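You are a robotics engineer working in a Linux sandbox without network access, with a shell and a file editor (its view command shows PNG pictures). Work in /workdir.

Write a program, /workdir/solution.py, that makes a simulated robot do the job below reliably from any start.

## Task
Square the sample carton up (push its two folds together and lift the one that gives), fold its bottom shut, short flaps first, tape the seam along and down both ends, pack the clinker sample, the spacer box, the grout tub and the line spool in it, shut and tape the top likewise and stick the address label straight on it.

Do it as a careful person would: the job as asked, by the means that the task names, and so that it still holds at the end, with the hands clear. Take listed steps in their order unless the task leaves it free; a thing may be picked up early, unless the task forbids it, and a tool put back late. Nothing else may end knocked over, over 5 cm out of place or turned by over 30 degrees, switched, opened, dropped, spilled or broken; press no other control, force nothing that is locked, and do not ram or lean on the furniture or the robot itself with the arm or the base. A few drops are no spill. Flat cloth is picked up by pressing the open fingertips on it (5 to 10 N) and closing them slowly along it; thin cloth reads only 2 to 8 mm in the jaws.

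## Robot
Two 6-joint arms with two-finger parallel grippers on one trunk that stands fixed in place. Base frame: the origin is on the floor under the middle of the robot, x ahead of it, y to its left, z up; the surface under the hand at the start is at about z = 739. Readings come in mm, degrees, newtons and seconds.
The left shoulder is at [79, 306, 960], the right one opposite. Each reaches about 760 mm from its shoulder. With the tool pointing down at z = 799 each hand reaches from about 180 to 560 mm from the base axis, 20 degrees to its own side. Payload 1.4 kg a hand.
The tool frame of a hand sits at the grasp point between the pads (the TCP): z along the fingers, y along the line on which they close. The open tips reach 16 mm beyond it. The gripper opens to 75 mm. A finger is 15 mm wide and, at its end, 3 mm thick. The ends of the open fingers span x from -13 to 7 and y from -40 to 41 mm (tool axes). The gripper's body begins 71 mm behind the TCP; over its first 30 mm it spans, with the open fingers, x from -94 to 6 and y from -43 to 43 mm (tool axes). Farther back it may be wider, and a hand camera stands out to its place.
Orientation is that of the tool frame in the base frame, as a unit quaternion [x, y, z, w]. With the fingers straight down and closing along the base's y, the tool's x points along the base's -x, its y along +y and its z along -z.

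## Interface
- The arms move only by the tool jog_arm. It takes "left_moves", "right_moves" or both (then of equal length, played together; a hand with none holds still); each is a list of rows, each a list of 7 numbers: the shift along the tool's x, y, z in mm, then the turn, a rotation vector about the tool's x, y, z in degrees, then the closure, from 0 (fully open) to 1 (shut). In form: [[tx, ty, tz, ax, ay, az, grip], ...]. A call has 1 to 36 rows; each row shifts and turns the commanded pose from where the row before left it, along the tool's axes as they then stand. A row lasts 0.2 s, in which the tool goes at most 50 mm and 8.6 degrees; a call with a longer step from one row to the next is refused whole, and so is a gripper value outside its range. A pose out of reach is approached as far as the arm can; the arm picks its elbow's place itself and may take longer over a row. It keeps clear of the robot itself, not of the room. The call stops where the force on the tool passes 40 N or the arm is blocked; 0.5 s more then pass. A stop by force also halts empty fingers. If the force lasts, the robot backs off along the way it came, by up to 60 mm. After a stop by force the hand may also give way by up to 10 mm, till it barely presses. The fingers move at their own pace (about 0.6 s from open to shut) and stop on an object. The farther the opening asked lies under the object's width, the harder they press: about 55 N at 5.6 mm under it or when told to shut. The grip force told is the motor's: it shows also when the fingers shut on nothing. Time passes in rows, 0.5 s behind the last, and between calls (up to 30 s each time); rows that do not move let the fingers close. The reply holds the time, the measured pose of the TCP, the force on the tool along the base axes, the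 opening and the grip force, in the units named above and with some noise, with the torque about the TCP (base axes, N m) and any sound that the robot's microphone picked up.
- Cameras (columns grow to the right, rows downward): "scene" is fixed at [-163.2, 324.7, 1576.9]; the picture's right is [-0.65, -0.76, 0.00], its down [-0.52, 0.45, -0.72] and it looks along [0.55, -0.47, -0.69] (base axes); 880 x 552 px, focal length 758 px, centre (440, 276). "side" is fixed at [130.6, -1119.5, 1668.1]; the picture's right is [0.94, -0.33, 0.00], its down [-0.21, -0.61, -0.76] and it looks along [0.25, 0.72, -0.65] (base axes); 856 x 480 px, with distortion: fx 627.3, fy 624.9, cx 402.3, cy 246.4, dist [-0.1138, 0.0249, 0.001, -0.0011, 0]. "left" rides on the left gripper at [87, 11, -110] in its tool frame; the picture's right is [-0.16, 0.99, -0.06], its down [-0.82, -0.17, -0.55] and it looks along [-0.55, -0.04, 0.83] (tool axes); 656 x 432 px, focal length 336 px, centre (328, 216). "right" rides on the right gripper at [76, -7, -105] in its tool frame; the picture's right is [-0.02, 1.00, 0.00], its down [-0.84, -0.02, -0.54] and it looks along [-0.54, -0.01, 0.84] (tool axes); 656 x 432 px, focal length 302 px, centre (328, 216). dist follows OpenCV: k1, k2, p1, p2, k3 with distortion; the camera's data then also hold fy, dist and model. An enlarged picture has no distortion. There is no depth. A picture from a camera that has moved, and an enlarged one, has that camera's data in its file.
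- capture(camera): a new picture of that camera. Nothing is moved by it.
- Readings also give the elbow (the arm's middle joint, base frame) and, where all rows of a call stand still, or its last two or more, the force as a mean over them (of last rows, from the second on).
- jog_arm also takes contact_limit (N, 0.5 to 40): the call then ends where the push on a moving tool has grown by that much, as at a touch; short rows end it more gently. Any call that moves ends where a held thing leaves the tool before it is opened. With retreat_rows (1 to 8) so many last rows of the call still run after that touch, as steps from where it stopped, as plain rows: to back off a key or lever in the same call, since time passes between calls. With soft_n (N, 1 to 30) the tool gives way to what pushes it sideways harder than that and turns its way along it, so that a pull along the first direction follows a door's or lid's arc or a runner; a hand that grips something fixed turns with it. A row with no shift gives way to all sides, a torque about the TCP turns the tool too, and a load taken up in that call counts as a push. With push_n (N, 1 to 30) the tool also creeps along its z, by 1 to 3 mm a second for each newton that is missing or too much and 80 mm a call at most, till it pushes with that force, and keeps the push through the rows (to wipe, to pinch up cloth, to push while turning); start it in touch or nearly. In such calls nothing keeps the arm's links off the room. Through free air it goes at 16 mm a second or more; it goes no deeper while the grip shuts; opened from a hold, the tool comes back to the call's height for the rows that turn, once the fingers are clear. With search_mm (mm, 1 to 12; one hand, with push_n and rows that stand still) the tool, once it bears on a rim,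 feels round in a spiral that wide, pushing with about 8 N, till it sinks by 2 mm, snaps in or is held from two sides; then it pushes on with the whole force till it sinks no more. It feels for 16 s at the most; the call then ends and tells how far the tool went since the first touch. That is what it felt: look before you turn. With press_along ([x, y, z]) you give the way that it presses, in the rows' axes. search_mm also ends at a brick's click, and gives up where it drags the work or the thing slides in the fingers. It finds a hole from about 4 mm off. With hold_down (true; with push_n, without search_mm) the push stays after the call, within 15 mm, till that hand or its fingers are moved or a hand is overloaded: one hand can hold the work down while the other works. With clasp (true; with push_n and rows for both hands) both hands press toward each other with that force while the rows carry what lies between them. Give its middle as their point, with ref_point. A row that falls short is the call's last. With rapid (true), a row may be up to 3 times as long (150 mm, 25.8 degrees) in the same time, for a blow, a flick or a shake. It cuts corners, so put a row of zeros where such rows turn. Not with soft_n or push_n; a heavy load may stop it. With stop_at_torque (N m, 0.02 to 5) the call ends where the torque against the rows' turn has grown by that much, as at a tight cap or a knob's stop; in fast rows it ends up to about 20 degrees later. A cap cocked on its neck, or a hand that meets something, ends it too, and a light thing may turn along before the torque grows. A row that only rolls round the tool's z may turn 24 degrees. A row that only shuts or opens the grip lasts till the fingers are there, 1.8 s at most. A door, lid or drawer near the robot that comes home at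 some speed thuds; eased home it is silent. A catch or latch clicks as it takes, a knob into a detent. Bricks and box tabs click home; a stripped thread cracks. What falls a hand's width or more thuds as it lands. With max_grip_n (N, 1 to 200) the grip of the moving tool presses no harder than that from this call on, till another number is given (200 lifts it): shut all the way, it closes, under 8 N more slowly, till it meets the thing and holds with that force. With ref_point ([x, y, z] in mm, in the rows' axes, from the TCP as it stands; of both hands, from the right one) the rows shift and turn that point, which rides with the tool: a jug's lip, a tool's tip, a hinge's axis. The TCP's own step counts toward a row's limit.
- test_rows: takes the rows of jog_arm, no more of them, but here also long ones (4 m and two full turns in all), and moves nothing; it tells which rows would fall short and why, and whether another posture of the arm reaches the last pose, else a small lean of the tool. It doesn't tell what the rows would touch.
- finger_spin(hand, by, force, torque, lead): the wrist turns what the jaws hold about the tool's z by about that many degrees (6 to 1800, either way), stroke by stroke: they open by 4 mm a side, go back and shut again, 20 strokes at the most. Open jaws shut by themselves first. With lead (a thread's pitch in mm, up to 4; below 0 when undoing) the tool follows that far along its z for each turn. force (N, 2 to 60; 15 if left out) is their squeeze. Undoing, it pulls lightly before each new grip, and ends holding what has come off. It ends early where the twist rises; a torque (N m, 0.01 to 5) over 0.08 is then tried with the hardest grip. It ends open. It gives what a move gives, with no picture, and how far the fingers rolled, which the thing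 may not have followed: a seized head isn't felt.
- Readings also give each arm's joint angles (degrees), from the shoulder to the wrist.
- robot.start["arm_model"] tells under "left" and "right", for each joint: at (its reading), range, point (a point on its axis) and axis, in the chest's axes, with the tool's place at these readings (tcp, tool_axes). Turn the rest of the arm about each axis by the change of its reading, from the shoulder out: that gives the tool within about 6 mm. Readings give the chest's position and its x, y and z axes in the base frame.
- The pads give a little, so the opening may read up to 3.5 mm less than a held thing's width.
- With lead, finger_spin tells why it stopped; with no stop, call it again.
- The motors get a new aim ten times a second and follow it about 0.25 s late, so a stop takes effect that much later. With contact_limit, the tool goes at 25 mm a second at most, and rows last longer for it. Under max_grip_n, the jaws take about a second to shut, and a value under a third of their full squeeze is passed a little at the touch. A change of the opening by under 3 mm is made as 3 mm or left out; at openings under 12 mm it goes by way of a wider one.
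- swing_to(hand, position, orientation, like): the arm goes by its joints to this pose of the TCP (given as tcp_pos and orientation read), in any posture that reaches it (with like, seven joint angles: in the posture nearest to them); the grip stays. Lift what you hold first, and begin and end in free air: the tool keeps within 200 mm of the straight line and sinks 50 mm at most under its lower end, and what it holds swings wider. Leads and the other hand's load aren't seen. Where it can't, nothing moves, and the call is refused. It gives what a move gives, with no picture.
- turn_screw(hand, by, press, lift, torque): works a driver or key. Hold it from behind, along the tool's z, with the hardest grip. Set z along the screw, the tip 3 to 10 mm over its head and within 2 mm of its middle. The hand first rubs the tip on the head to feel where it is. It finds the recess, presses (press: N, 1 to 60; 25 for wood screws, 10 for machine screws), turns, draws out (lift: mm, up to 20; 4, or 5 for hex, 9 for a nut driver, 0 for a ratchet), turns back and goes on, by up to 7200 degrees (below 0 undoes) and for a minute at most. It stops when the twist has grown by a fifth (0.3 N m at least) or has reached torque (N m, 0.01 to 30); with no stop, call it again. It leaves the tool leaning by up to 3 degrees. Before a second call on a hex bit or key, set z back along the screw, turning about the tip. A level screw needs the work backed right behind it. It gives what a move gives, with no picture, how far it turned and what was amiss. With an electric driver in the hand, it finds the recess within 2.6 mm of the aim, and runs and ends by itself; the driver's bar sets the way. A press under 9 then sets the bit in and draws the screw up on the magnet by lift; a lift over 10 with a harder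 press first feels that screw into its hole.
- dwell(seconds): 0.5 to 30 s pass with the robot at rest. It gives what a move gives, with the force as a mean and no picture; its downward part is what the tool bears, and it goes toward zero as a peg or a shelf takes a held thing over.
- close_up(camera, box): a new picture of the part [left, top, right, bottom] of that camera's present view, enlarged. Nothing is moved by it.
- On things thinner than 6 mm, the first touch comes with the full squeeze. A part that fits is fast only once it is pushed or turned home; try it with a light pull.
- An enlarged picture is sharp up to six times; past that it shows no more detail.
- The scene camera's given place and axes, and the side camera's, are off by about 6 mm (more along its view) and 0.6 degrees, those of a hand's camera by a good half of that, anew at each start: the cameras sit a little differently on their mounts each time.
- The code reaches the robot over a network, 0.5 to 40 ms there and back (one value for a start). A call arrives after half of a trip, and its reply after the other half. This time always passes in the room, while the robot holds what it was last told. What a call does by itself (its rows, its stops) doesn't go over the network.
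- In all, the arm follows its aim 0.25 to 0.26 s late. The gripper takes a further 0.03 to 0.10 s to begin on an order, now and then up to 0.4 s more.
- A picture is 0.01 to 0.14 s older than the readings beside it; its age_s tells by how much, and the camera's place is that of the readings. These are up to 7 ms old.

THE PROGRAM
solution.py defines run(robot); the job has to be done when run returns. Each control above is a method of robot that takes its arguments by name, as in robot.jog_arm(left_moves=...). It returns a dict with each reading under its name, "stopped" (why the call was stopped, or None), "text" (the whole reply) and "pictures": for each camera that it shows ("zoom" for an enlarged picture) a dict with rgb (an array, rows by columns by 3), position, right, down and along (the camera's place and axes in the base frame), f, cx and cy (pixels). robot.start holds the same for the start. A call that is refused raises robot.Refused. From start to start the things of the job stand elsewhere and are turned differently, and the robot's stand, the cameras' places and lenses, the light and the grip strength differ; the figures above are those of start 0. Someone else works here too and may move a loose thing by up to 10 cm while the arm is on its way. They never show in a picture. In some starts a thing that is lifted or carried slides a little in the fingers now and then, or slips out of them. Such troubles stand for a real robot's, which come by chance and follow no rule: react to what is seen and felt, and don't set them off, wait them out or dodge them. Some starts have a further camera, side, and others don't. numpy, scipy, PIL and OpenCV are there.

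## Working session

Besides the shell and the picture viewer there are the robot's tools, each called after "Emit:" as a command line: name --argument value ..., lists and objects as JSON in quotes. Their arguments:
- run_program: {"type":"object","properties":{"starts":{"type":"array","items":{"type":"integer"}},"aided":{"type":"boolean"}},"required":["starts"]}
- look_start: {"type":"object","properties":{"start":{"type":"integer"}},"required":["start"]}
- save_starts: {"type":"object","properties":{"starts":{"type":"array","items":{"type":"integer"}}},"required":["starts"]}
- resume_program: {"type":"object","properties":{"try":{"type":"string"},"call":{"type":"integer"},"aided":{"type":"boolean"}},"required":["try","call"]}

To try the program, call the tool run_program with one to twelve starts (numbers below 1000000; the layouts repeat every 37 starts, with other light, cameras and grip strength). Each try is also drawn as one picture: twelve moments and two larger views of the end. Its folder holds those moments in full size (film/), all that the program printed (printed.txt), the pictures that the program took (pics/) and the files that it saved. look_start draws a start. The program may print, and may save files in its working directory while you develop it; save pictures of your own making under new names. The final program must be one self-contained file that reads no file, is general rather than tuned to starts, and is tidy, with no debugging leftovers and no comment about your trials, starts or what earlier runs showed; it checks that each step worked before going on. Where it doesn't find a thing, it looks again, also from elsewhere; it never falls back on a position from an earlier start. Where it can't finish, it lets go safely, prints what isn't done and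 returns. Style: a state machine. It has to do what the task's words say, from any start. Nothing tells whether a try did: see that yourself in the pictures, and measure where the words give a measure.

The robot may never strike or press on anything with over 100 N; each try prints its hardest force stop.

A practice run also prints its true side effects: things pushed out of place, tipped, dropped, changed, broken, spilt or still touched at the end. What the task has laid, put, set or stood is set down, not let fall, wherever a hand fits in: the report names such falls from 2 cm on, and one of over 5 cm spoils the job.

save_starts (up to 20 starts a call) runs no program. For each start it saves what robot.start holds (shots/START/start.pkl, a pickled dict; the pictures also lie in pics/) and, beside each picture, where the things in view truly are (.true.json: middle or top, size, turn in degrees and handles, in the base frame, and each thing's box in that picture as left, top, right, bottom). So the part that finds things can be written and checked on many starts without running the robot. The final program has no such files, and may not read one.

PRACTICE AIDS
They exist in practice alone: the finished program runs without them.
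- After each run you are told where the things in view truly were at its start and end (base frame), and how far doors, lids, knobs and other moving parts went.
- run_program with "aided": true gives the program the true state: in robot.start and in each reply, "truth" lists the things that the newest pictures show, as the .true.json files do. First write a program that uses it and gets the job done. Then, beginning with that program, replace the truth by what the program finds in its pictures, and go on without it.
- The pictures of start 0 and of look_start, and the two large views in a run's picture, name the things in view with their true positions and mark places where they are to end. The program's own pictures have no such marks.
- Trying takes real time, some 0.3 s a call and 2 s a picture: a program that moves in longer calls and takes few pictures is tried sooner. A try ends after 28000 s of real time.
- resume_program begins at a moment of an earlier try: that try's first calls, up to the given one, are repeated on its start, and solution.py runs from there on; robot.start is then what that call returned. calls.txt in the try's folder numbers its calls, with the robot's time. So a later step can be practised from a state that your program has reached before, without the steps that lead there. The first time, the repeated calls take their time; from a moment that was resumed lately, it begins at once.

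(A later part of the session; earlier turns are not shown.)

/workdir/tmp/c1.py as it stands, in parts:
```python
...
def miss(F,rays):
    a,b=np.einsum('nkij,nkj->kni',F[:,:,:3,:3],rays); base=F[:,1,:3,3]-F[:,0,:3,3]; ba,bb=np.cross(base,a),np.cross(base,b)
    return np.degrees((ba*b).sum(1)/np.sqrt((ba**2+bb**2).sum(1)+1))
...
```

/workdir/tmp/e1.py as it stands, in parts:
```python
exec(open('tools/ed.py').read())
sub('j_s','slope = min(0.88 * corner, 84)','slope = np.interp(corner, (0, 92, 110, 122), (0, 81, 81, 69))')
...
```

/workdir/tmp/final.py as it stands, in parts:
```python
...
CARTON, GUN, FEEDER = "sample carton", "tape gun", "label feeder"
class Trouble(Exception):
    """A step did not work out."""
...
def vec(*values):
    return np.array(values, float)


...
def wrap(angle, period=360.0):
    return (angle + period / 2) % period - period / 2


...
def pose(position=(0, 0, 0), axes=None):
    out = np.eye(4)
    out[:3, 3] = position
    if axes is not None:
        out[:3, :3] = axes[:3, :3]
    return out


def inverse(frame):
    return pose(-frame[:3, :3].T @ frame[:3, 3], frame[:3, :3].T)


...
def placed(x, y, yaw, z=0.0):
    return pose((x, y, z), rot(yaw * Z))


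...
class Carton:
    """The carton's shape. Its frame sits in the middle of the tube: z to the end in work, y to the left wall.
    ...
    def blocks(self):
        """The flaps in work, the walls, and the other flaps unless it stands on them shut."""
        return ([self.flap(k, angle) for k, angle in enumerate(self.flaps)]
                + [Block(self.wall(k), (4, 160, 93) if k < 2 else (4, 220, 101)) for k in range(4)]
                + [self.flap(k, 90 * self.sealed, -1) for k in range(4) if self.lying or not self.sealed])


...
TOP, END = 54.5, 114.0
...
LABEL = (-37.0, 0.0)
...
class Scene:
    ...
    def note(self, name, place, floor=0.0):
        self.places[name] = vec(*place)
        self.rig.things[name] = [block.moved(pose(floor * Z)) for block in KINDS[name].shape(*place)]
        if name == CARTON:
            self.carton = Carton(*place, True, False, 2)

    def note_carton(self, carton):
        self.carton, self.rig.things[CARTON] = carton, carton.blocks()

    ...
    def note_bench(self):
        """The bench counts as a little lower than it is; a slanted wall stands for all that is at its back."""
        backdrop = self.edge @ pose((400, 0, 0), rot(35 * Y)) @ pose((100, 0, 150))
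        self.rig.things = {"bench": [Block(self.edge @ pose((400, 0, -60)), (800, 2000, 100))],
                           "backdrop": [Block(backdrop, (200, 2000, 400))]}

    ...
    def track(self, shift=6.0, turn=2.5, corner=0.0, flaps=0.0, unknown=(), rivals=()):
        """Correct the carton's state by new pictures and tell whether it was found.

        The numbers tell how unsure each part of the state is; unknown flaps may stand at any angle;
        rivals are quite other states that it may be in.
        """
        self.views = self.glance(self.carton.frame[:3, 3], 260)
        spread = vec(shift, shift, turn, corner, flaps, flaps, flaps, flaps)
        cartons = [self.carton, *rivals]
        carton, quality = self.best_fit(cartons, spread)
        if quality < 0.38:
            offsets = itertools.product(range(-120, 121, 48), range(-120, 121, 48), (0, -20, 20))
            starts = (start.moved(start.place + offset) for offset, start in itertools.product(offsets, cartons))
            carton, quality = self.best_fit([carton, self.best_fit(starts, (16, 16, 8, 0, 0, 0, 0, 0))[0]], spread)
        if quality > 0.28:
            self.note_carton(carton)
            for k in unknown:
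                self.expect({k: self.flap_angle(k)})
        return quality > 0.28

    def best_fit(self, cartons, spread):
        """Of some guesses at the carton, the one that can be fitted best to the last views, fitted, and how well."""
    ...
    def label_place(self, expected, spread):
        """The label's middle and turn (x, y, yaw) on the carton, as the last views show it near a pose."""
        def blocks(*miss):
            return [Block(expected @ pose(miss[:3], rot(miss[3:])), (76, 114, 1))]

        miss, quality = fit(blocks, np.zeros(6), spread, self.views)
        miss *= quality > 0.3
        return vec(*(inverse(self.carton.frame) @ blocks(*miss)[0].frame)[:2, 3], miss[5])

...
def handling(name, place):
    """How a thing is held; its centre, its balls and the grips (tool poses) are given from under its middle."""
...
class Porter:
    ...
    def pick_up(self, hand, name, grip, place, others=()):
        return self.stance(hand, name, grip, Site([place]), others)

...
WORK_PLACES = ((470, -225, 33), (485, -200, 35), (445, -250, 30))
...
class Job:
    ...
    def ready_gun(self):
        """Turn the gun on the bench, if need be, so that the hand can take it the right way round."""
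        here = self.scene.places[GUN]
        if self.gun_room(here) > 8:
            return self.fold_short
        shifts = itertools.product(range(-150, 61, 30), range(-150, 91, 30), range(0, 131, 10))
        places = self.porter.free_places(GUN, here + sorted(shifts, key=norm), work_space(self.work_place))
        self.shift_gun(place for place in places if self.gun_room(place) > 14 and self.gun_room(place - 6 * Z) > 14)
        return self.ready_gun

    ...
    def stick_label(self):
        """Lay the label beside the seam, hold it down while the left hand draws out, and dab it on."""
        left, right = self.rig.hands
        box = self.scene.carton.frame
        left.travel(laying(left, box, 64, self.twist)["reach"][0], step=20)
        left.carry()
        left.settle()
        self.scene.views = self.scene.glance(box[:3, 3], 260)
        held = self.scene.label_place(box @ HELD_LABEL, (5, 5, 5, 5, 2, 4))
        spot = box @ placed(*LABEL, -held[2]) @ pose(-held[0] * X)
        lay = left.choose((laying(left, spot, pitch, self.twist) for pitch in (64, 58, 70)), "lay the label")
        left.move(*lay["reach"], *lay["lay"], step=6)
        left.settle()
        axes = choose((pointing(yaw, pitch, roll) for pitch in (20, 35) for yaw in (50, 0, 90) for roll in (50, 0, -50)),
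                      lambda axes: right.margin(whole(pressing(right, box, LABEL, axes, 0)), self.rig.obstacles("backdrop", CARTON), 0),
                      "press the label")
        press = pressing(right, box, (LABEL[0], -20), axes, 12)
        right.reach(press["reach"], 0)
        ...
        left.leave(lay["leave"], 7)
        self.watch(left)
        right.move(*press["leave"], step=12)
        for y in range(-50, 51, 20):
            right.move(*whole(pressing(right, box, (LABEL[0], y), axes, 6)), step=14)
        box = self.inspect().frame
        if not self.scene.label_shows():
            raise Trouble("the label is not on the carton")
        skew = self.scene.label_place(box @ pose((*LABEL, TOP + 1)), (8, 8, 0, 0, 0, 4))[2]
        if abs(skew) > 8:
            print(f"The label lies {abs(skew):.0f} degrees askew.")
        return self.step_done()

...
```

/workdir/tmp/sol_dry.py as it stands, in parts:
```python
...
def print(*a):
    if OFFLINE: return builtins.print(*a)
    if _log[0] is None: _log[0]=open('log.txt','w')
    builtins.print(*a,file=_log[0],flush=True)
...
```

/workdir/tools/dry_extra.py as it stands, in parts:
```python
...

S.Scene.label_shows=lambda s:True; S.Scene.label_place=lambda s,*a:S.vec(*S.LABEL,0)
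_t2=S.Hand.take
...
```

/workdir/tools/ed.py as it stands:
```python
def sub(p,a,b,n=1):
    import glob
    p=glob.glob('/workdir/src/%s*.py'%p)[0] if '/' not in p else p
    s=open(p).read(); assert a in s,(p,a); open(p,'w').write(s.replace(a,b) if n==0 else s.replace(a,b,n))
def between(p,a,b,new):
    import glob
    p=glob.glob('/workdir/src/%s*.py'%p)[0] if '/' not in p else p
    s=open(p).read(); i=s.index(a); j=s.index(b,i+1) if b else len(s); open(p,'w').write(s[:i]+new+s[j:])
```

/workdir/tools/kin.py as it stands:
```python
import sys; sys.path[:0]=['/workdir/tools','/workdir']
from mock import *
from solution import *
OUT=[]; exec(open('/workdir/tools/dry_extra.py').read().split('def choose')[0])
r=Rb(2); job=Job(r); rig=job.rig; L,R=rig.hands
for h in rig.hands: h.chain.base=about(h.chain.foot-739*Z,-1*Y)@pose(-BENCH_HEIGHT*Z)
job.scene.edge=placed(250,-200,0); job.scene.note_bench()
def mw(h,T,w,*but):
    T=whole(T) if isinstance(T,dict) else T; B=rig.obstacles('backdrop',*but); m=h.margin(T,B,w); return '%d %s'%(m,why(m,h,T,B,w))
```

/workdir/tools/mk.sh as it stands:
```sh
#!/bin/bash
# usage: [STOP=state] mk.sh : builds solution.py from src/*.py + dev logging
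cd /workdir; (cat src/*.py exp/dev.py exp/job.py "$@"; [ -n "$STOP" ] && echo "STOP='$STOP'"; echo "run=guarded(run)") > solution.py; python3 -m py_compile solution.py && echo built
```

```bash
cd /workdir && cat src/g_things.py | head -50; grep -n "def taping" -A42 src/h_poses.py
```

```text
# ---------------------------------------------------------------- the things

def placed(x, y, yaw, z=0.0):
    return pose((x, y, z), rot(yaw * Z))


def cuboid(colour, x, y, yaw, length, width, height):
    return [Block(placed(x, y, yaw, height / 2), (length, width, height), colour)]


def drum(colour, core, share, x, y, yaw, diameter, height):
    """A cylinder whose top shows a smaller circle."""
    return [Block(placed(x, y, yaw, height / 2), (diameter, height), colour),
            Block(placed(x, y, yaw, height - 1), (share * diameter, 2), core)]


HANDLE, ROLLER = vec(-128, -28, 0), vec(106, -59, 0)


def tape_gun(x, y, yaw):
    """The gun on its side, by the middle of its roll; x points from the handle toward the head."""
    frame = placed(x, y, yaw, 29)
    return [Block(frame, (108, 48), "orange"), Block(frame, (75, 50), "red"),
            Block(frame @ pose(HANDLE), (120, 19, 30), "red"), Block(frame @ pose(ROLLER), (24, 52), "dark")]


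def gun_balls():
    """The gun as balls in its own frame."""
    return np.vstack([[(27 * cos(a), 27 * sin(a), 0, 29) for a in range(0, 360, 45)],
                      string_of_balls(HANDLE - 48 * X, HANDLE + 48 * X, 14, 5),
                      string_of_balls(ROLLER - 16 * Z, ROLLER + 16 * Z, 12, 3), [(72, -36, 0, 22)]])


def feeder(x, y, yaw):
    """The label feeder, by the middle of its label; x points from the label's free end into the feeder."""
    return [Block(placed(x, y, yaw, 75), (115, 77, 1), "white"),
            Block(placed(x, y, yaw, 37) @ pose(30 * X), (109, 118, 74), "dark")]


def bench_edge(x, y, yaw):
    return [Block(placed(x, y, yaw), (1, 900, 1))]


LEFT, RIGHT, FRONT, BACK = range(4)


class Carton:
    """The carton's shape. Its frame sits in the middle of the tube: z to the end in work, y to the left wall.
175:def taping(hand, box, grip, skew, drag=0.4):
176-    """The legs of rolling the gun up the right wall, along the seam and down the left wall, and of tipping its blade in.
177-
178-    The gun may be held a little askew, which keeps the arms apart if the carton is turned.
179-    """
180-    def at(y, z, facing, lean, force=0, off=0, pull=drag):
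181-        normal, ahead = vec(0, sin(facing), cos(facing)), vec(0, cos(facing), -sin(facing))
182-        gun = box @ pose(vec(0, y, z) + (12 + off) * normal, rot(skew * Z) @ rot(-lean * X) @ axes_zx(-X, -Z)) @ pose(-ROLLER)
183-        return hand.pushing(gun @ shifted(grip, -29 * Z), apply(gun, ROLLER), box[:3, :3] @ (pull * (force > 0) * ahead - force * normal))
184-
185-    return {"reach": [at(-END, 25, -90, -28, off=40), at(-END, 0, -90, -30, off=12)],
186-            "stick": [at(-END, 0, -90, -30), at(-END, 0, -90, -30, 5.5, pull=0)],
187-            "urge": [at(-END, z, -90, -30 - z / 4, 5.5 + z / 6) for z in (5, 10, 15)],
188-            "begin": [at(-END, 30, -90, -30, 5), *(at(-END, TOP, facing, 6 + 0.4 * facing, 2) for facing in (-90, -60, -30, 0)),
189-                      at(-100, TOP, 0, 6, 6), at(-20, TOP, 0, 0, 6)],
190-            "along": [at(60, TOP, 0, 40, 6), at(100, TOP, 0, 59, 5)],
191-            "edge": [at(END + 11, TOP, 0, 59, 1.5)],
192-            "end": [at(END, 45, 90, 59, 1), at(END, 40, 90, 59, 5), at(END, 2, 90, 57, 5)],
193-            "cut": [at(END, z, 90, lean, 3.5, max(0, 42 - lean) / 2)
194-                    for z, lean in ((-6, 48), (-12, 41), (-16, 37), (-8, 35), (-2, 32), (4, 29), (12, 27))],
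195-            "leave": [at(END, -2, 90, 40, off=24), at(END, 110, 90, 30, off=24), at(-60, TOP, 0, 0, off=50)]}
196-
197-
198-def peeling(hand, place, pitch, twist):
199-    """The legs of taking the label by its free end and peeling it off the feeder; twist turns the tool against the label."""
200-    def at(x, z):
201-        return on(hand, placed(*place, 75), (x, 0, z), pointing(0, pitch) @ twist)
202-
203-    return {"reach": [at(-88, 22), at(-70, 8), at(-44, 0)], "peel": [at(-42, 15), at(-35, 40), at(-20, 70), at(-10, 100), at(-10, 140)]}
204-
205-
206-def laying(hand, box, pitch, twist):
207-    """The legs of laying the label beside the seam, far end first, and of drawing the fingers out from under it."""
208-    def at(y, height):
209-        return on(hand, box, (LABEL[0], y, TOP + height), pointing(-90, pitch) @ twist)
210-
211-    return {"reach": [at(44, 100)], "lay": [at(44 - height ** 2 / 220, height) for height in (55, 40, 25, 12, 5)],
212-            "open": [at(44, 9)], "leave": [at(100, 9), at(150, 45)]}
```

```bash
cd /workdir && for d in runs/09[1-5]_*; do grep -h "^  label" $d/log.txt 2>/dev/null | sed 's/ true.*//; s/  label//' | paste - - ; done | awk '{print $7,$14}' | sort | tr '\n' ';'; echo; grep -E "[A-Z]{4}|track" runs/095_start185/log.txt | sed 's/ | true//' | tr '\n' ' ' | cut -c1-3000
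```

```text
q0.49 q0.56;q0.51 q0.47;q0.51 q0.49;q0.53 q0.50;q0.53 q0.54;q0.54 q0.37;q0.54 q0.49;q0.55 q0.38;q0.55 q0.47;q0.57 q0.46;q0.57 q0.57;q0.58 q0.45;q0.58 q0.47;q0.59 q0.45;q0.60 q0.39;q0.60 q0.46;q0.60 q0.46;q0.60 q0.46;q0.61 q0.41;q0.61 q0.43;q0.61 q0.45;q0.61 q0.46;q0.61 q0.50;q0.62 q0.44;q0.62 q0.45;q0.63 q0.51;q0.64 q0.51;q0.64 q0.52;q0.65 q0.39;q0.65 q0.45;q0.65 q0.56;q0.66 q0.46;q0.66 q0.48;q0.66 q0.52;q0.66 q0.55;q0.68 q0.52;q0.69 q0.49;
1 SURVEY 140 CLEAR 187 CLEAR 187 DRAW 216 CLEAR 216 SQUARE   289 track (418 -236 19) W88 (0 0 0 0) q0.53  289 STAND   327 track (465 -221 33) W86 (0 0 1 -1) q0.47  327 SPREAD   364 track (467 -221 32) W86 (0 1 -7 -10) q0.45  364 READY_GUN 364 FOLD_SHORT   400 track (471 -229 37) W88 (-1 72 -8 -10) q0.46  400 REALIGN   430 track (468 -226 33) W88 (-1 71 -7 -11) q0.48  430 READY_GUN 430 FOLD_SHORT   466 track (472 -224 34) W87 (71 70 -8 -10) q0.47  466 READY_GUN 466 FOLD_SHORT 466 FOLD_LONG 515 HOLD_SHUT   519 track (466 -220 33) W92 (90 90 90 90) q0.43    540 track (466 -221 33) W92 (90 90 91 92) q0.44  540 TAPE   575 track (466 -220 33) W92 (90 90 90 90) q0.40  649 CHECK_TAPE   669 track (466 -220 33) W92 (90 90 90 90) q0.44  669 TIP_OVER   703 track (465 -202 34) W92 (-1 0 0 3) q0.47  703 STAND   741 track (465 -214 32) W92 (2 1 2 2) q0.45  741 REALIGN   769 track (469 -224 34) W92 (1 0 2 1) q0.45  769 SPREAD   808 track (467 -223 34) W92 (3 -2 -8 -7) q0.44  808 PACK   862 track (469 -226 33) W92 (3 -2 -8 -7) q0.41  862 PACK   912 track (468 -225 33) W92 (3 -2 -8 -7) q0.39  912 PACK   950 track (462 -227 35) W92 (3 -2 -8 -7) q0.40  950 REALIGN   980 track (469 -222 33) W92 (1 -1 -8 -7) q0.43  980 PACK   1032 track (471 -224 33) W92 (1 -1 -8 -7) q0.39  1032 FOLD_SHORT   1068 track (469 -226 35) W88 (-1 69 -9 -7) q0.48  1068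 REALIGN   1096 track (469 -225 34) W88 (-3 67 -9 -7) q0.47  1096 FOLD_SHORT   1132 track (473 -225 36) W88 (72 66 -9 -7) q0.49  1132 REALIGN   1160 track (467 -227 33) W88 (71 67 -8 -8) q0.47  1160 FOLD_SHORT 1160 FOLD_LONG 1211 HOLD_SHUT   1215 track (465 -228 33) W90 (90 90 90 90) q0.45    1236 track (465 -229 33) W90 (90 90 90 90) q0.46  1236 TAPE   1271 track (465 -227 33) W90 (90 90 90 90) q0.35  1345 CHECK_TAPE   1365 track (465 -228 33) W90 (90 90 90 90) q0.40  1365 PEEL_LABEL 1385 STICK_LABEL   1438 track (465 -228 33) W90 (90 90 90 90) q0.44  1438 TIDY 1479 TIDY 
```

```bash
cd /workdir && cat > tmp/e.py <<'EOF'
exec(open('tools/ed.py').read())
sub('i_','''            carton, quality = self.best_fit([carton, self.best_fit(starts, (16, 16, 8, 0, 0, 0, 0, 0))[0]], spread)
''','''            elsewhere = self.best_fit([self.best_fit(starts, (16, 16, 8, 0, 0, 0, 0, 0))[0]], spread)
            if elsewhere[1] > quality + 0.07:
                carton, quality = elsewhere
''')
sub('i_','''        """The label's middle and turn (x, y, yaw) on the carton, as the last views show it near a pose."""''',
 '''        """The label's middle and turn (x, y, yaw) on the carton, if the last views show it near a pose, else None."""''')
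sub('i_','''        miss *= quality > 0.3
        return vec(*(inverse(self.carton.frame) @ blocks(*miss)[0].frame)[:2, 3], miss[5])''',
'''        return (*(inverse(self.carton.frame) @ blocks(*miss)[0].frame)[:2, 3], miss[5]) if quality > 0.3 else None''')
sub('k_','''        spot = box @ placed(*LABEL''','''        if not held:
            raise Trouble("the label is not in the left hand")
        spot = box @ placed(*LABEL''')
sub('k_','''        skew = self.scene.label_place(box @ pose((*LABEL, TOP + 1)), (8, 8, 0, 0, 0, 4))[2]
        if abs(skew) > 8:
            print(f"The label lies {abs(skew):.0f} degrees askew.")''','''        stuck = self.scene.label_place(box @ pose((*LABEL, TOP + 1)), (8, 8, 0, 0, 0, 4))
        if stuck and abs(stuck[2]) > 8:
            print(f"The label lies {abs(stuck[2]):.0f} degrees askew.")''')
sub('k_','''        shifts = itertools.product(range(-150, 61, 30), range(-150, 91, 30), range(0, 131, 10))
''','''        turns = [turn for turn in range(-180, 180, 10) if -20 < wrap(here[2] + turn) < 130]
        shifts = itertools.product(range(-210, 121, 30), range(-180, 151, 30), turns)
''')
EOF
python3 tmp/e.py; sed -i 's/S.Scene.label_place=lambda s,\*a:S.vec(\*S.LABEL,0)/S.Scene.label_place=lambda s,*a:(*S.LABEL,0)/' tools/dry_extra.py; tools/mk.sh; cat > tmp/k.py <<'EOF'
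exec(open('/workdir/tools/kin.py').read())
import time
job.scene.edge=placed(270,-200,0); job.scene.note_bench(); job.work_place=WORK_PLACES[0]
job.scene.note_carton(Carton(*job.work_place,False,False,90,(90,90,53,53)))
for x in (400,460,520,580,640):
  for y in (-500,-600,-700):
    s=''
    for yaw in range(-60,181,30):
        job.scene.note(GUN,(x,y,yaw)); p=job.scene.places[GUN]
        m=[job.porter.pick_up(R,GUN,g,p)[2] for g in handling(GUN,p).grips]
        s+=' %4s'%''.join(str(i) for i,v in enumerate(m) if v>-3)
    print(x,y,s)
print('        ',*['%4d'%y for y in range(-60,181,30)])
EOF
python3 tmp/k.py
```

```text
built
400 -500   123   13      0123  013    0              0
400 -600   123   13 0123 0123   03                    
400 -700   123  123 0123 0123                         
460 -500   123  123  123 0123 0123    0               
460 -600   123  123  123 0123  013                    
460 -700   123  123  123 0123                         
520 -500   123  123  123 0123 0123                    
520 -600   123  123  123 0123  013                    
520 -700   123  123  123 0123                         
580 -500    13  123  123 0123 0123                    
580 -600   123  123  123 0123                         
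580 -700   123  123  123                              
640 -500        123  123 0123                         
640 -600   123   12  123  012                         
640 -700    12    2   12                              
          -60  -30    0   30   60   90  120  150  180
```

```bash
cd /workdir && python3 -u tools/dry.py 6 23 | cut -c1-200
```

```text
6 n582 66s W0 (-9 -24 3) R:tub R:gun/0 sq 0/35/0 0/16/-24 R:gun/0 R:gun/0 R:tub L:spo [2] R:spo [4] R:sam L:box [3] R:box R:gun/0 R:gun/0
23 n541 42s W1 sq 0/35/0 0/16/0 R:gun/15 R:gun/0 R:tub L:spo R:spo [1] R:sam L:box [2] R:box R:gun/0 R:gun/0
```

Emit:
run_program --starts '[224,229,233,234,236,237,238,239,240,241,242,243]'

```text
start 224: the program ran to its end; ended at 1843 s after 1498 calls; force stops 0; side effects: none; picture: runs/096_start224/film.png
truly, at the start (base frame, mm): sample carton middle [464.0, -227.0, 736.0], turned -54.0 degrees; clinker sample middle [412.0, -7.0, 747.0], turned -177.0 degrees; sample carton inside top [428.0, -253.0, 818.0], turned -54.0 degrees; spacer box middle [496.0, 95.0, 751.0], turned -67.0 degrees; grout tub middle [356.0, 69.0, 754.0], turned 119.0 degrees; line spool middle [510.0, -17.0, 753.0], turned 60.0 degrees; address label middle [612.0, 21.0, 809.0], turned -78.0 degrees; sample carton left bottom flap middle [375.0, -254.0, 743.0], turned to 0.0 degrees (shut 90.0, open 0.0); sample carton front bottom flap middle [390.0, -281.0, 736.0], turned to 0.0 degrees (shut 90.0, open 0.0); sample carton left wall middle [446.0, -203.0, 743.0], turned to 2.0 degrees (shut 90.0, open 0.0); sample carton back bottom flap middle [484.0, -410.0, 746.0], turned to 0.0 degrees (shut 90.0, open 0.0); sample carton back wall middle [558.0, -356.0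, 746.0], turned to 178.0 degrees (shut 90.0, open 0.0); sample carton right bottom flap middle [505.0, -432.0, 739.0], turned to -0.0 degrees (shut 90.0, open 0.0); sample carton left top flap middle [517.0, -151.0, 743.0], turned to 0.0 degrees (shut 90.0, open 0.0); sample carton front top flap middle [538.0, -173.0, 736.0], turned to 0.0 degrees (shut 90.0, open 0.0); sample carton back top flap middle [632.0, -303.0, 746.0], turned to 0.0 degrees (shut 90.0, open 0.0)
truly, at the end (base frame, mm): sample carton middle [553.0, -186.0, 787.0], turned -55.0 degrees; clinker sample middle [447.0, -223.0, 753.0], turned -56.0 degrees; sample carton inside top [486.0, -233.0, 742.0], turned -55.0 degrees; spacer box middle [517.0, -210.0, 758.0], turned 124.0 degrees; grout tub middle [512.0, -297.0, 762.0], turned 78.0 degrees; line spool middle [468.0, -143.0, 761.0], turned 173.0 degrees; address label middle [449.0, -255.0, 839.0], turned -146.0 degrees; sample carton back wall middle [416.0, -275.0, 787.0], turned to 88.4 degrees (shut 90.0, open 0.0); sample carton back top flap middle [449.0, -252.0, 837.0], turned to 90.2 degrees (shut 90.0, open 0.0); crayon pack middle [550.0, 256.0, 745.0], turned -22.0 degrees; sample carton right top flap middle [526.0, -289.0, 834.0], turned to 89.9 degrees (shut 90.0, open 0.0); sample carton back bottom flap middle [449.0, -252.0, 736.0], turned to 90.0 degrees (shut 90.0, open 0.0); sample carton right wall middle [548.0, -323.0, 787.0], turned to 91.6 degrees (shut 90.0, open 0.0); sample carton left top flap middle [443.0, -173.0, 834.0], turned to 89.9 degrees (shut 90.0, open 0.0); sample carton right bottom flap middle [526.0, -289.0, 740.0], turned to 89.7 degrees (shut 90.0, open 0.0); sample carton front top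 flap middle [520.0, -209.0, 837.0], turned to 90.2 degrees (shut 90.0, open 0.0)
truly, parts that move: sample carton left bottom flap turns from 90 (shut) to 0 (open) degrees: 0 at the start, -0.2 to 126.1 on the way, 89.7 at the end; sample carton front bottom flap turns from 90 (shut) to 0 (open) degrees: 0 at the start, -21.3 to 90.3 on the way, 90 at the end; sample carton left wall turns from 90 (shut) to 0 (open) degrees: 2 at the start, 2 to 135 on the way, 91.6 at the end; sample carton back bottom flap turns from 90 (shut) to 0 (open) degrees: 0 at the start, -20.7 to 90.3 on the way, 90 at the end; sample carton back wall turns from 90 (shut) to 0 (open) degrees: 178 at the start, 45 to 178 on the way, 88.4 at the end; sample carton right bottom flap turns from 90 (shut) to 0 (open) degrees: -0 at the start, -0 to 124.5 on the way, 89.7 at the end; sample carton left top flap turns from 90 (shut) to 0 (open) degrees: 0 at the start, 0 to 120.3 on the way, 89.9 at the end; sample carton front top flap turns from 90 (shut) to 0 (open) degrees: 0 at the start, -20.3 to 90.3 on the way, 90.2 at the end

start 229: the program ran to its end; ended at 863 s after 780 calls; force stops 0; side effects: none; picture: runs/096_start229/film.png
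truly, at the start (base frame, mm): sample carton middle [446.0, -208.0, 750.0], turned -85.0 degrees; clinker sample middle [425.0, -16.0, 761.0], turned 24.0 degrees; sample carton inside top [402.0, -211.0, 832.0], turned -85.0 degrees; spacer box middle [412.0, 145.0, 766.0], turned -28.0 degrees; grout tub middle [379.0, 54.0, 769.0], turned 20.0 degrees; line spool middle [340.0, 284.0, 765.0], turned 153.0 degrees; address label middle [592.0, 49.0, 823.0], turned -83.0 degrees; sample carton left bottom flap middle [357.0, -185.0, 757.0], turned to 0.0 degrees (shut 90.0, open 0.0); sample carton front bottom flap middle [355.0, -215.0, 750.0], turned to 0.0 degrees (shut 90.0, open 0.0); sample carton left wall middle [444.0, -178.0, 757.0], turned to 2.0 degrees (shut 90.0, open 0.0); sample carton back bottom flap middle [368.0, -374.0, 760.0], turned to 0.0 degrees (shut 90.0, open 0.0); sample carton right bottom flap middle [374.0, -404.0, 753.0], turned to -0.0 degrees (shut 90.0, open 0.0); sample carton back wall middle [459.0, -367.0, 760.0], turned to 178.0 degrees (shut 90.0, open 0.0); sample carton left top flap middle [531.0, -171.0, 757.0], turned to 0.0 degrees (shut 90.0, open 0.0); sample carton front top flap middle [537.0, -200.0, 750.0], turned to 0.0 degrees (shut 90.0, open 0.0); sample carton right wall middle [461.0, -397.0, 753.0], turned to 2.0 degrees (shut 90.0, open 0.0)
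truly, at the end (base frame, mm): sample carton middle [428.0, -305.0, 880.0], turned -47.0 degrees; clinker sample middle [533.0, 167.0, 761.0], turned 61.0 degrees; sample carton inside top [487.0, -249.0, 924.0], turned -47.0 degrees; spacer box middle [412.0, 145.0, 766.0], turned -28.0 degrees; grout tub middle [379.0, 54.0, 769.0], turned 20.0 degrees; line spool middle [340.0, 284.0, 765.0], turned 153.0 degrees; address label middle [592.0, 49.0, 823.0], turned -83.0 degrees; sample carton front bottom flap middle [457.0, -277.0, 930.0], turned to 90.2 degrees (shut 90.0, open 0.0); sample carton front top flap middle [429.0, -305.0, 788.0], turned to 1.5 degrees (shut 90.0, open 0.0); crayon pack middle [528.0, 286.0, 759.0], turned 39.0 degrees; sample carton left bottom flap middle [440.0, -200.0, 927.0], turned to 90.0 degrees (shut 90.0, open 0.0); sample carton right bottom flap middle [539.0, -302.0, 927.0], turned to 90.0 degrees (shut 90.0, open 0.0); red tape gun middle [527.0, -588.0, 777.0], turned 28.0 degrees; sample carton left wall middle [413.0, -169.0, 880.0], turned to 88.1 degrees (shut 90.0, open 0.0); sample carton right wall middle [566.0, -333.0, 880.0], turned to 88.1 degrees (shut 90.0, open 0.0); sample carton back bottom flap middle [521.0, -225.0, 930.0], turned to 90.3 degrees (shut 90.0, open 0.0)
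truly, parts that move: sample carton left bottom flap turns from 90 (shut) to 0 (open) degrees: 0 at the start, -2.2 to 126.8 on the way, 90 at the end; sample carton front bottom flap turns from 90 (shut) to 0 (open) degrees: 0 at the start, -21.6 to 90.3 on the way, 90.2 at the end; sample carton left wall turns from 90 (shut) to 0 (open) degrees: 2 at the start, 2 to 135 on the way, 88.1 at the end; sample carton back bottom flap turns from 90 (shut) to 0 (open) degrees: 0 at the start, -20.4 to 90.3 on the way, 90.3 at the end; sample carton right bottom flap turns from 90 (shut) to 0 (open) degrees: -0 at the start, -0.1 to 125.7 on the way, 90 at the end; sample carton back wall turns from 90 (shut) to 0 (open) degrees: 178 at the start, 45 to 178 on the way, 91.9 at the end; sample carton left top flap turns from 90 (shut) to 0 (open) degrees: 0 at the start, 0 to 0 on the way, 0 at the end; sample carton front top flap turns from 90 (shut) to 0 (open) degrees: 0 at the start, 0 to 3.1 on the way, 1.5 at the end

start 233: the program ran to its end; ended at 1753 s after 1466 calls; force stops 0; side effects: none; picture: runs/096_start233/film.png
truly, at the start (base frame, mm): sample carton middle [478.0, -327.0, 751.0], turned -115.0 degrees; clinker sample middle [379.0, -92.0, 761.0], turned 147.0 degrees; sample carton inside top [438.0, -308.0, 832.0], turned -115.0 degrees; spacer box middle [494.0, -112.0, 766.0], turned -123.0 degrees; grout tub middle [387.0, 4.0, 768.0], turned 99.0 degrees; line spool middle [494.0, -3.0, 767.0], turned 144.0 degrees; address label middle [598.0, -109.0, 824.0], turned -98.0 degrees; sample carton left bottom flap middle [412.0, -263.0, 757.0], turned to 0.0 degrees (shut 90.0, open 0.0); sample carton front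 bottom flap middle [396.0, -288.0, 751.0], turned to 0.0 degrees (shut 90.0, open 0.0); sample carton back bottom flap middle [327.0, -433.0, 760.0], turned to 0.0 degrees (shut 90.0, open 0.0); sample carton left wall middle [491.0, -300.0, 757.0], turned to 2.0 degrees (shut 90.0, open 0.0); sample carton right bottom flap middle [318.0, -462.0, 753.0], turned to -0.0 degrees (shut 90.0, open 0.0); sample carton back wall middle [410.0, -472.0, 760.0], turned to 178.0 degrees (shut 90.0, open 0.0); sample carton right wall middle [397.0, -499.0, 753.0], turned to 2.0 degrees (shut 90.0, open 0.0); sample carton left top flap middle [570.0, -337.0, 757.0], turned to 0.0 degrees (shut 90.0, open 0.0); sample carton front top flap middle [561.0, -366.0, 751.0], turned to 0.0 degrees (shut 90.0, open 0.0)
truly, at the end (base frame, mm): sample carton middle [512.0, -208.0, 801.0], turned -58.0 degrees; clinker sample middle [402.0, -241.0, 768.0], turned -60.0 degrees; sample carton inside top [442.0, -251.0, 757.0], turned -58.0 degrees; spacer box middle [474.0, -230.0, 773.0], turned 121.0 degrees; grout tub middle [466.0, -316.0, 775.0], turned 40.0 degrees; line spool middle [436.0, -164.0, 774.0], turned -95.0 degrees; address label middle [406.0, -270.0, 854.0], turned -149.0 degrees; sample carton back wall middle [369.0, -289.0, 801.0], turned to 87.8 degrees (shut 90.0, open 0.0); sample carton back top flap middle [404.0, -267.0, 852.0], turned to 90.2 degrees (shut 90.0, open 0.0); sample carton right top flap middle [480.0, -308.0, 848.0], turned to 89.9 degrees (shut 90.0, open 0.0); sample carton right wall middle [499.0, -344.0, 801.0], turned to 92.2 degrees (shut 90.0, open 0.0); sample carton back bottom flap middle [404.0, -267.0, 751.0], turned to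 90.0 degrees (shut 90.0, open 0.0); sample carton left top flap middle [402.0, -189.0, 848.0], turned to 89.9 degrees (shut 90.0, open 0.0); sample carton front top flap middle [477.0, -230.0, 852.0], turned to 90.2 degrees (shut 90.0, open 0.0); red tape gun middle [469.0, -707.0, 778.0], turned -19.0 degrees; sample carton left wall middle [382.0, -153.0, 801.0], turned to 92.2 degrees (shut 90.0, open 0.0)
truly, parts that move: sample carton left bottom flap turns from 90 (shut) to 0 (open) degrees: 0 at the start, 0 to 127 on the way, 89.7 at the end; sample carton front bottom flap turns from 90 (shut) to 0 (open) degrees: 0 at the start, -21.3 to 90.3 on the way, 90 at the end; sample carton back bottom flap turns from 90 (shut) to 0 (open) degrees: 0 at the start, -20.9 to 90.3 on the way, 90 at the end; sample carton left wall turns from 90 (shut) to 0 (open) degrees: 2 at the start, 2 to 135 on the way, 92.2 at the end; sample carton right bottom flap turns from 90 (shut) to 0 (open) degrees: -0 at the start, -0.5 to 126.5 on the way, 89.7 at the end; sample carton back wall turns from 90 (shut) to 0 (open) degrees: 178 at the start, 45 to 178 on the way, 87.8 at the end; sample carton right wall turns from 90 (shut) to 0 (open) degrees: 2 at the start, 2 to 135 on the way, 92.2 at the end; sample carton left top flap turns from 90 (shut) to 0 (open) degrees: 0 at the start, -0.1 to 123.1 on the way, 89.9 at the end

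start 234: the program ran to its end; ended at 1724 s after 1478 calls; force stops 0; side effects: none; picture: runs/096_start234/film.png
truly, at the start (base frame, mm): sample carton middle [385.0, -173.0, 747.0], turned -101.0 degrees; clinker sample middle [256.0, 38.0, 759.0], turned 93.0 degrees; sample carton inside top [341.0, -164.0, 829.0], turned -101.0 degrees; spacer box middle [399.0, 6.0, 763.0], turned -115.0 degrees; grout tub middle [269.0, 143.0, 765.0], turned 172.0 degrees; line spool middle [298.0, 273.0, 762.0], turned -78.0 degrees; address label middle [512.0, 56.0, 821.0], turned -87.0 degrees; sample carton front bottom flap middle [296.0, -155.0, 747.0], turned to 0.0 degrees (shut 90.0, open 0.0); sample carton left bottom flap middle [305.0, -126.0, 754.0], turned to 0.0 degrees (shut 90.0, open 0.0); sample carton back bottom flap middle [265.0, -312.0, 757.0], turned to 0.0 degrees (shut 90.0, open 0.0); sample carton back wall middle [354.0, -330.0, 757.0], turned to 178.0 degrees (shut 90.0, open 0.0); sample carton left wall middle [391.0, -143.0, 754.0], turned to 2.0 degrees (shut 90.0, open 0.0); sample carton right bottom flap middle [263.0, -342.0, 750.0], turned to -0.0 degrees (shut 90.0, open 0.0); sample carton right wall middle [349.0, -359.0, 750.0], turned to 2.0 degrees (shut 90.0, open 0.0); sample carton front top flap middle [475.0, -190.0, 747.0], turned to 0.0 degrees (shut 90.0, open 0.0); sample carton left top flap middle [477.0, -160.0, 754.0], turned to 0.0 degrees (shut 90.0, open 0.0)
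truly, at the end (base frame, mm): sample carton middle [537.0, -181.0, 798.0], turned -56.0 degrees; clinker sample middle [431.0, -220.0, 766.0], turned 122.0 degrees; sample carton inside top [469.0, -227.0, 753.0], turned -56.0 degrees; spacer box middle [501.0, -210.0, 770.0], turned 123.0 degrees; grout tub middle [492.0, -289.0, 772.0], turned 11.0 degrees; line spool middle [465.0, -145.0, 770.0], turned -62.0 degrees; address label middle [435.0, -244.0, 851.0], turned -146.0 degrees; crayon pack middle [457.0, 258.0, 757.0], turned 28.0 degrees; sample carton back wall middle [397.0, -267.0, 798.0], turned to 87.8 degrees (shut 90.0, open 0.0); sample carton back top flap middle [431.0, -244.0, 849.0], turned to 90.2 degrees (shut 90.0, open 0.0); red tape gun middle [460.0, -603.0, 775.0], turned -37.0 degrees; sample carton right top flap middle [508.0, -283.0, 845.0], turned to 89.9 degrees (shut 90.0, open 0.0); sample carton back bottom flap middle [431.0, -244.0, 747.0], turned to 90.0 degrees (shut 90.0, open 0.0); sample carton right wall middle [529.0, -317.0, 798.0], turned to 92.2 degrees (shut 90.0, open 0.0); sample carton left top flap middle [426.0, -166.0, 845.0], turned to 89.9 degrees (shut 90.0, open 0.0); sample carton front top flap middle [503.0, -204.0, 849.0], turned to 90.2 degrees (shut 90.0, open 0.0)
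truly, parts that move: sample carton front bottom flap turns from 90 (shut) to 0 (open) degrees: 0 at the start, -21.4 to 90.3 on the way, 90 at the end; sample carton left bottom flap turns from 90 (shut) to 0 (open) degrees: 0 at the start, -0.2 to 127 on the way, 89.7 at the end; sample carton back bottom flap turns from 90 (shut) to 0 (open) degrees: 0 at the start, -20.5 to 90.3 on the way, 90 at the end; sample carton back wall turns from 90 (shut) to 0 (open) degrees: 178 at the start, 45 to 178 on the way, 87.8 at the end; sample carton left wall turns from 90 (shut) to 0 (open) degrees: 2 at the start, 2 to 135 on the way, 92.2 at the end; sample carton right bottom flap turns from 90 (shut) to 0 (open) degrees: -0 at the start, -0 to 124.6 on the way, 89.7 at the end; sample carton right wall turns from 90 (shut) to 0 (open) degrees: 2 at the start, 2 to 135 on the way, 92.2 at the end; sample carton front top flap turns from 90 (shut) to 0 (open) degrees: 0 at the start, -20.7 to 90.3 on the way, 90.2 at the end

start 236: the program ran to its end; ended at 1550 s after 1333 calls; force stops 0; side effects: none; picture: runs/096_start236/film.png
truly, at the start (base frame, mm): sample carton middle [432.0, -266.0, 742.0], turned -80.0 degrees; clinker sample middle [327.0, -41.0, 753.0], turned 177.0 degrees; sample carton inside top [388.0, -274.0, 823.0], turned -80.0 degrees; spacer box middle [397.0, 111.0, 756.0], turned -123.0 degrees; grout tub middle [464.0, 24.0, 758.0], turned 41.0 degrees; line spool middle [493.0, 159.0, 757.0], turned -103.0 degrees; address label middle [575.0, 39.0, 815.0], turned -86.0 degrees; sample carton left bottom flap middle [340.0, -252.0, 748.0], turned to 0.0 degrees (shut 90.0, open 0.0); sample carton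 front bottom flap middle [342.0, -282.0, 742.0], turned to 0.0 degrees (shut 90.0, open 0.0); sample carton left wall middle [426.0, -236.0, 748.0], turned to 2.0 degrees (shut 90.0, open 0.0); sample carton left top flap middle [512.0, -220.0, 748.0], turned to 0.0 degrees (shut 90.0, open 0.0); crayon pack middle [510.0, 259.0, 752.0], turned 5.0 degrees; sample carton front top flap middle [521.0, -249.0, 742.0], turned to 0.0 degrees (shut 90.0, open 0.0); sample carton back bottom flap middle [371.0, -440.0, 751.0], turned to 0.0 degrees (shut 90.0, open 0.0); sample carton back wall middle [461.0, -423.0, 751.0], turned to 178.0 degrees (shut 90.0, open 0.0); sample carton right bottom flap middle [380.0, -469.0, 744.0], turned to -0.0 degrees (shut 90.0, open 0.0)
truly, at the end (base frame, mm): sample carton middle [531.0, -186.0, 792.0], turned -56.0 degrees; clinker sample middle [428.0, -219.0, 760.0], turned -57.0 degrees; sample carton inside top [464.0, -232.0, 748.0], turned -56.0 degrees; spacer box middle [354.0, -42.0, 764.0], turned 177.0 degrees; grout tub middle [486.0, -290.0, 765.0], turned -45.0 degrees; line spool middle [451.0, -144.0, 764.0], turned -25.0 degrees; address label middle [575.0, 39.0, 815.0], turned -86.0 degrees; sample carton back top flap middle [388.0, -276.0, 883.0], turned to -7.2 degrees (shut 90.0, open 0.0); sample carton back wall middle [392.0, -273.0, 792.0], turned to 87.9 degrees (shut 90.0, open 0.0); crayon pack middle [510.0, 259.0, 752.0], turned 5.0 degrees; red tape gun middle [462.0, -662.0, 769.0], turned 17.0 degrees; sample carton right top flap middle [525.0, -322.0, 880.0], turned to 0.0 degrees (shut 90.0, open 0.0); sample carton back bottom flap middle [426.0, -250.0, 742.0], turned to 90.1 degrees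 (shut 90.0, open 0.0); sample carton right wall middle [524.0, -322.0, 792.0], turned to 92.1 degrees (shut 90.0, open 0.0); sample carton left top flap middle [399.0, -136.0, 880.0], turned to -1.5 degrees (shut 90.0, open 0.0); sample carton right bottom flap middle [503.0, -288.0, 745.0], turned to 89.8 degrees (shut 90.0, open 0.0)
truly, parts that move: sample carton left bottom flap turns from 90 (shut) to 0 (open) degrees: 0 at the start, -1.4 to 127.1 on the way, 89.8 at the end; sample carton front bottom flap turns from 90 (shut) to 0 (open) degrees: 0 at the start, -21.6 to 90.3 on the way, 90.1 at the end; sample carton left wall turns from 90 (shut) to 0 (open) degrees: 2 at the start, 2 to 135 on the way, 92.1 at the end; sample carton left top flap turns from 90 (shut) to 0 (open) degrees: 0 at the start, -2.1 to 0 on the way, -1.5 at the end; sample carton front top flap turns from 90 (shut) to 0 (open) degrees: 0 at the start, -20.4 to 5.9 on the way, -8.1 at the end; sample carton back bottom flap turns from 90 (shut) to 0 (open) degrees: 0 at the start, -20.3 to 90.3 on the way, 90.1 at the end; sample carton back wall turns from 90 (shut) to 0 (open) degrees: 178 at the start, 45 to 178 on the way, 87.9 at the end; sample carton right bottom flap turns from 90 (shut) to 0 (open) degrees: -0 at the start, -0 to 126.1 on the way, 89.8 at the end

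start 237: the program ran to its end; ended at 1693 s after 1408 calls; force stops 0; side effects: none; picture: runs/096_start237/film.png
truly, at the start (base frame, mm): sample carton middle [534.0, -186.0, 746.0], turned -82.0 degrees; clinker sample middle [486.0, 136.0, 756.0], turned -152.0 degrees; sample carton inside top [489.0, -192.0, 828.0], turned -82.0 degrees; spacer box middle [386.0, 7.0, 762.0], turned 83.0 degrees; grout tub middle [331.0, 129.0, 765.0], turned 162.0 degrees; line spool middle [351.0, 253.0, 762.0], turned -12.0 degrees; address label middle [569.0, 34.0, 819.0], turned -89.0 degrees; sample carton left bottom flap middle [443.0, -168.0, 753.0], turned to 0.0 degrees (shut 90.0, open 0.0); sample carton front bottom flap middle [443.0, -199.0, 746.0], turned to 0.0 degrees (shut 90.0, open 0.0); sample carton left wall middle [529.0, -156.0, 753.0], turned to 2.0 degrees (shut 90.0, open 0.0); sample carton back bottom flap middle [465.0, -357.0, 756.0], turned to 0.0 degrees (shut 90.0, open 0.0); sample carton right bottom flap middle [473.0, -386.0, 749.0], turned to -0.0 degrees (shut 90.0, open 0.0); sample carton back wall middle [555.0, -345.0, 756.0], turned to 178.0 degrees (shut 90.0, open 0.0); sample carton left top flap middle [616.0, -144.0, 753.0], turned to 0.0 degrees (shut 90.0, open 0.0); sample carton front top flap middle [624.0, -174.0, 746.0], turned to 0.0 degrees (shut 90.0, open 0.0); crayon pack middle [504.0, 281.0, 755.0], turned -7.0 degrees
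truly, at the end (base frame, mm): sample carton middle [549.0, -180.0, 797.0], turned -55.0 degrees; clinker sample middle [442.0, -219.0, 763.0], turned -57.0 degrees; sample carton inside top [482.0, -226.0, 752.0], turned -55.0 degrees; spacer box middle [512.0, -207.0, 769.0], turned 124.0 degrees; grout tub middle [508.0, -291.0, 772.0], turned 133.0 degrees; line spool middle [476.0, -144.0, 769.0], turned 36.0 degrees; address label middle [448.0, -244.0, 849.0], turned -146.0 degrees; crayon pack middle [504.0, 281.0, 755.0], turned -7.0 degrees; sample carton back wall middle [412.0, -270.0, 797.0], turned to 88.7 degrees (shut 90.0, open 0.0); sample carton back top flap middle [446.0, -246.0, 847.0], turned to 90.2 degrees (shut 90.0, open 0.0); red tape gun middle [530.0, -555.0, 773.0], turned 40.0 degrees; sample carton right top flap middle [522.0, -283.0, 844.0], turned to 89.9 degrees (shut 90.0, open 0.0); sample carton back bottom flap middle [446.0, -246.0, 746.0], turned to 90.0 degrees (shut 90.0, open 0.0); sample carton right wall middle [544.0, -317.0, 797.0], turned to 91.3 degrees (shut 90.0, open 0.0); sample carton left top flap middle [439.0, -167.0, 844.0], turned to 89.9 degrees (shut 90.0, open 0.0); sample carton front top flap middle [516.0, -203.0, 847.0], turned to 90.2 degrees (shut 90.0, open 0.0)
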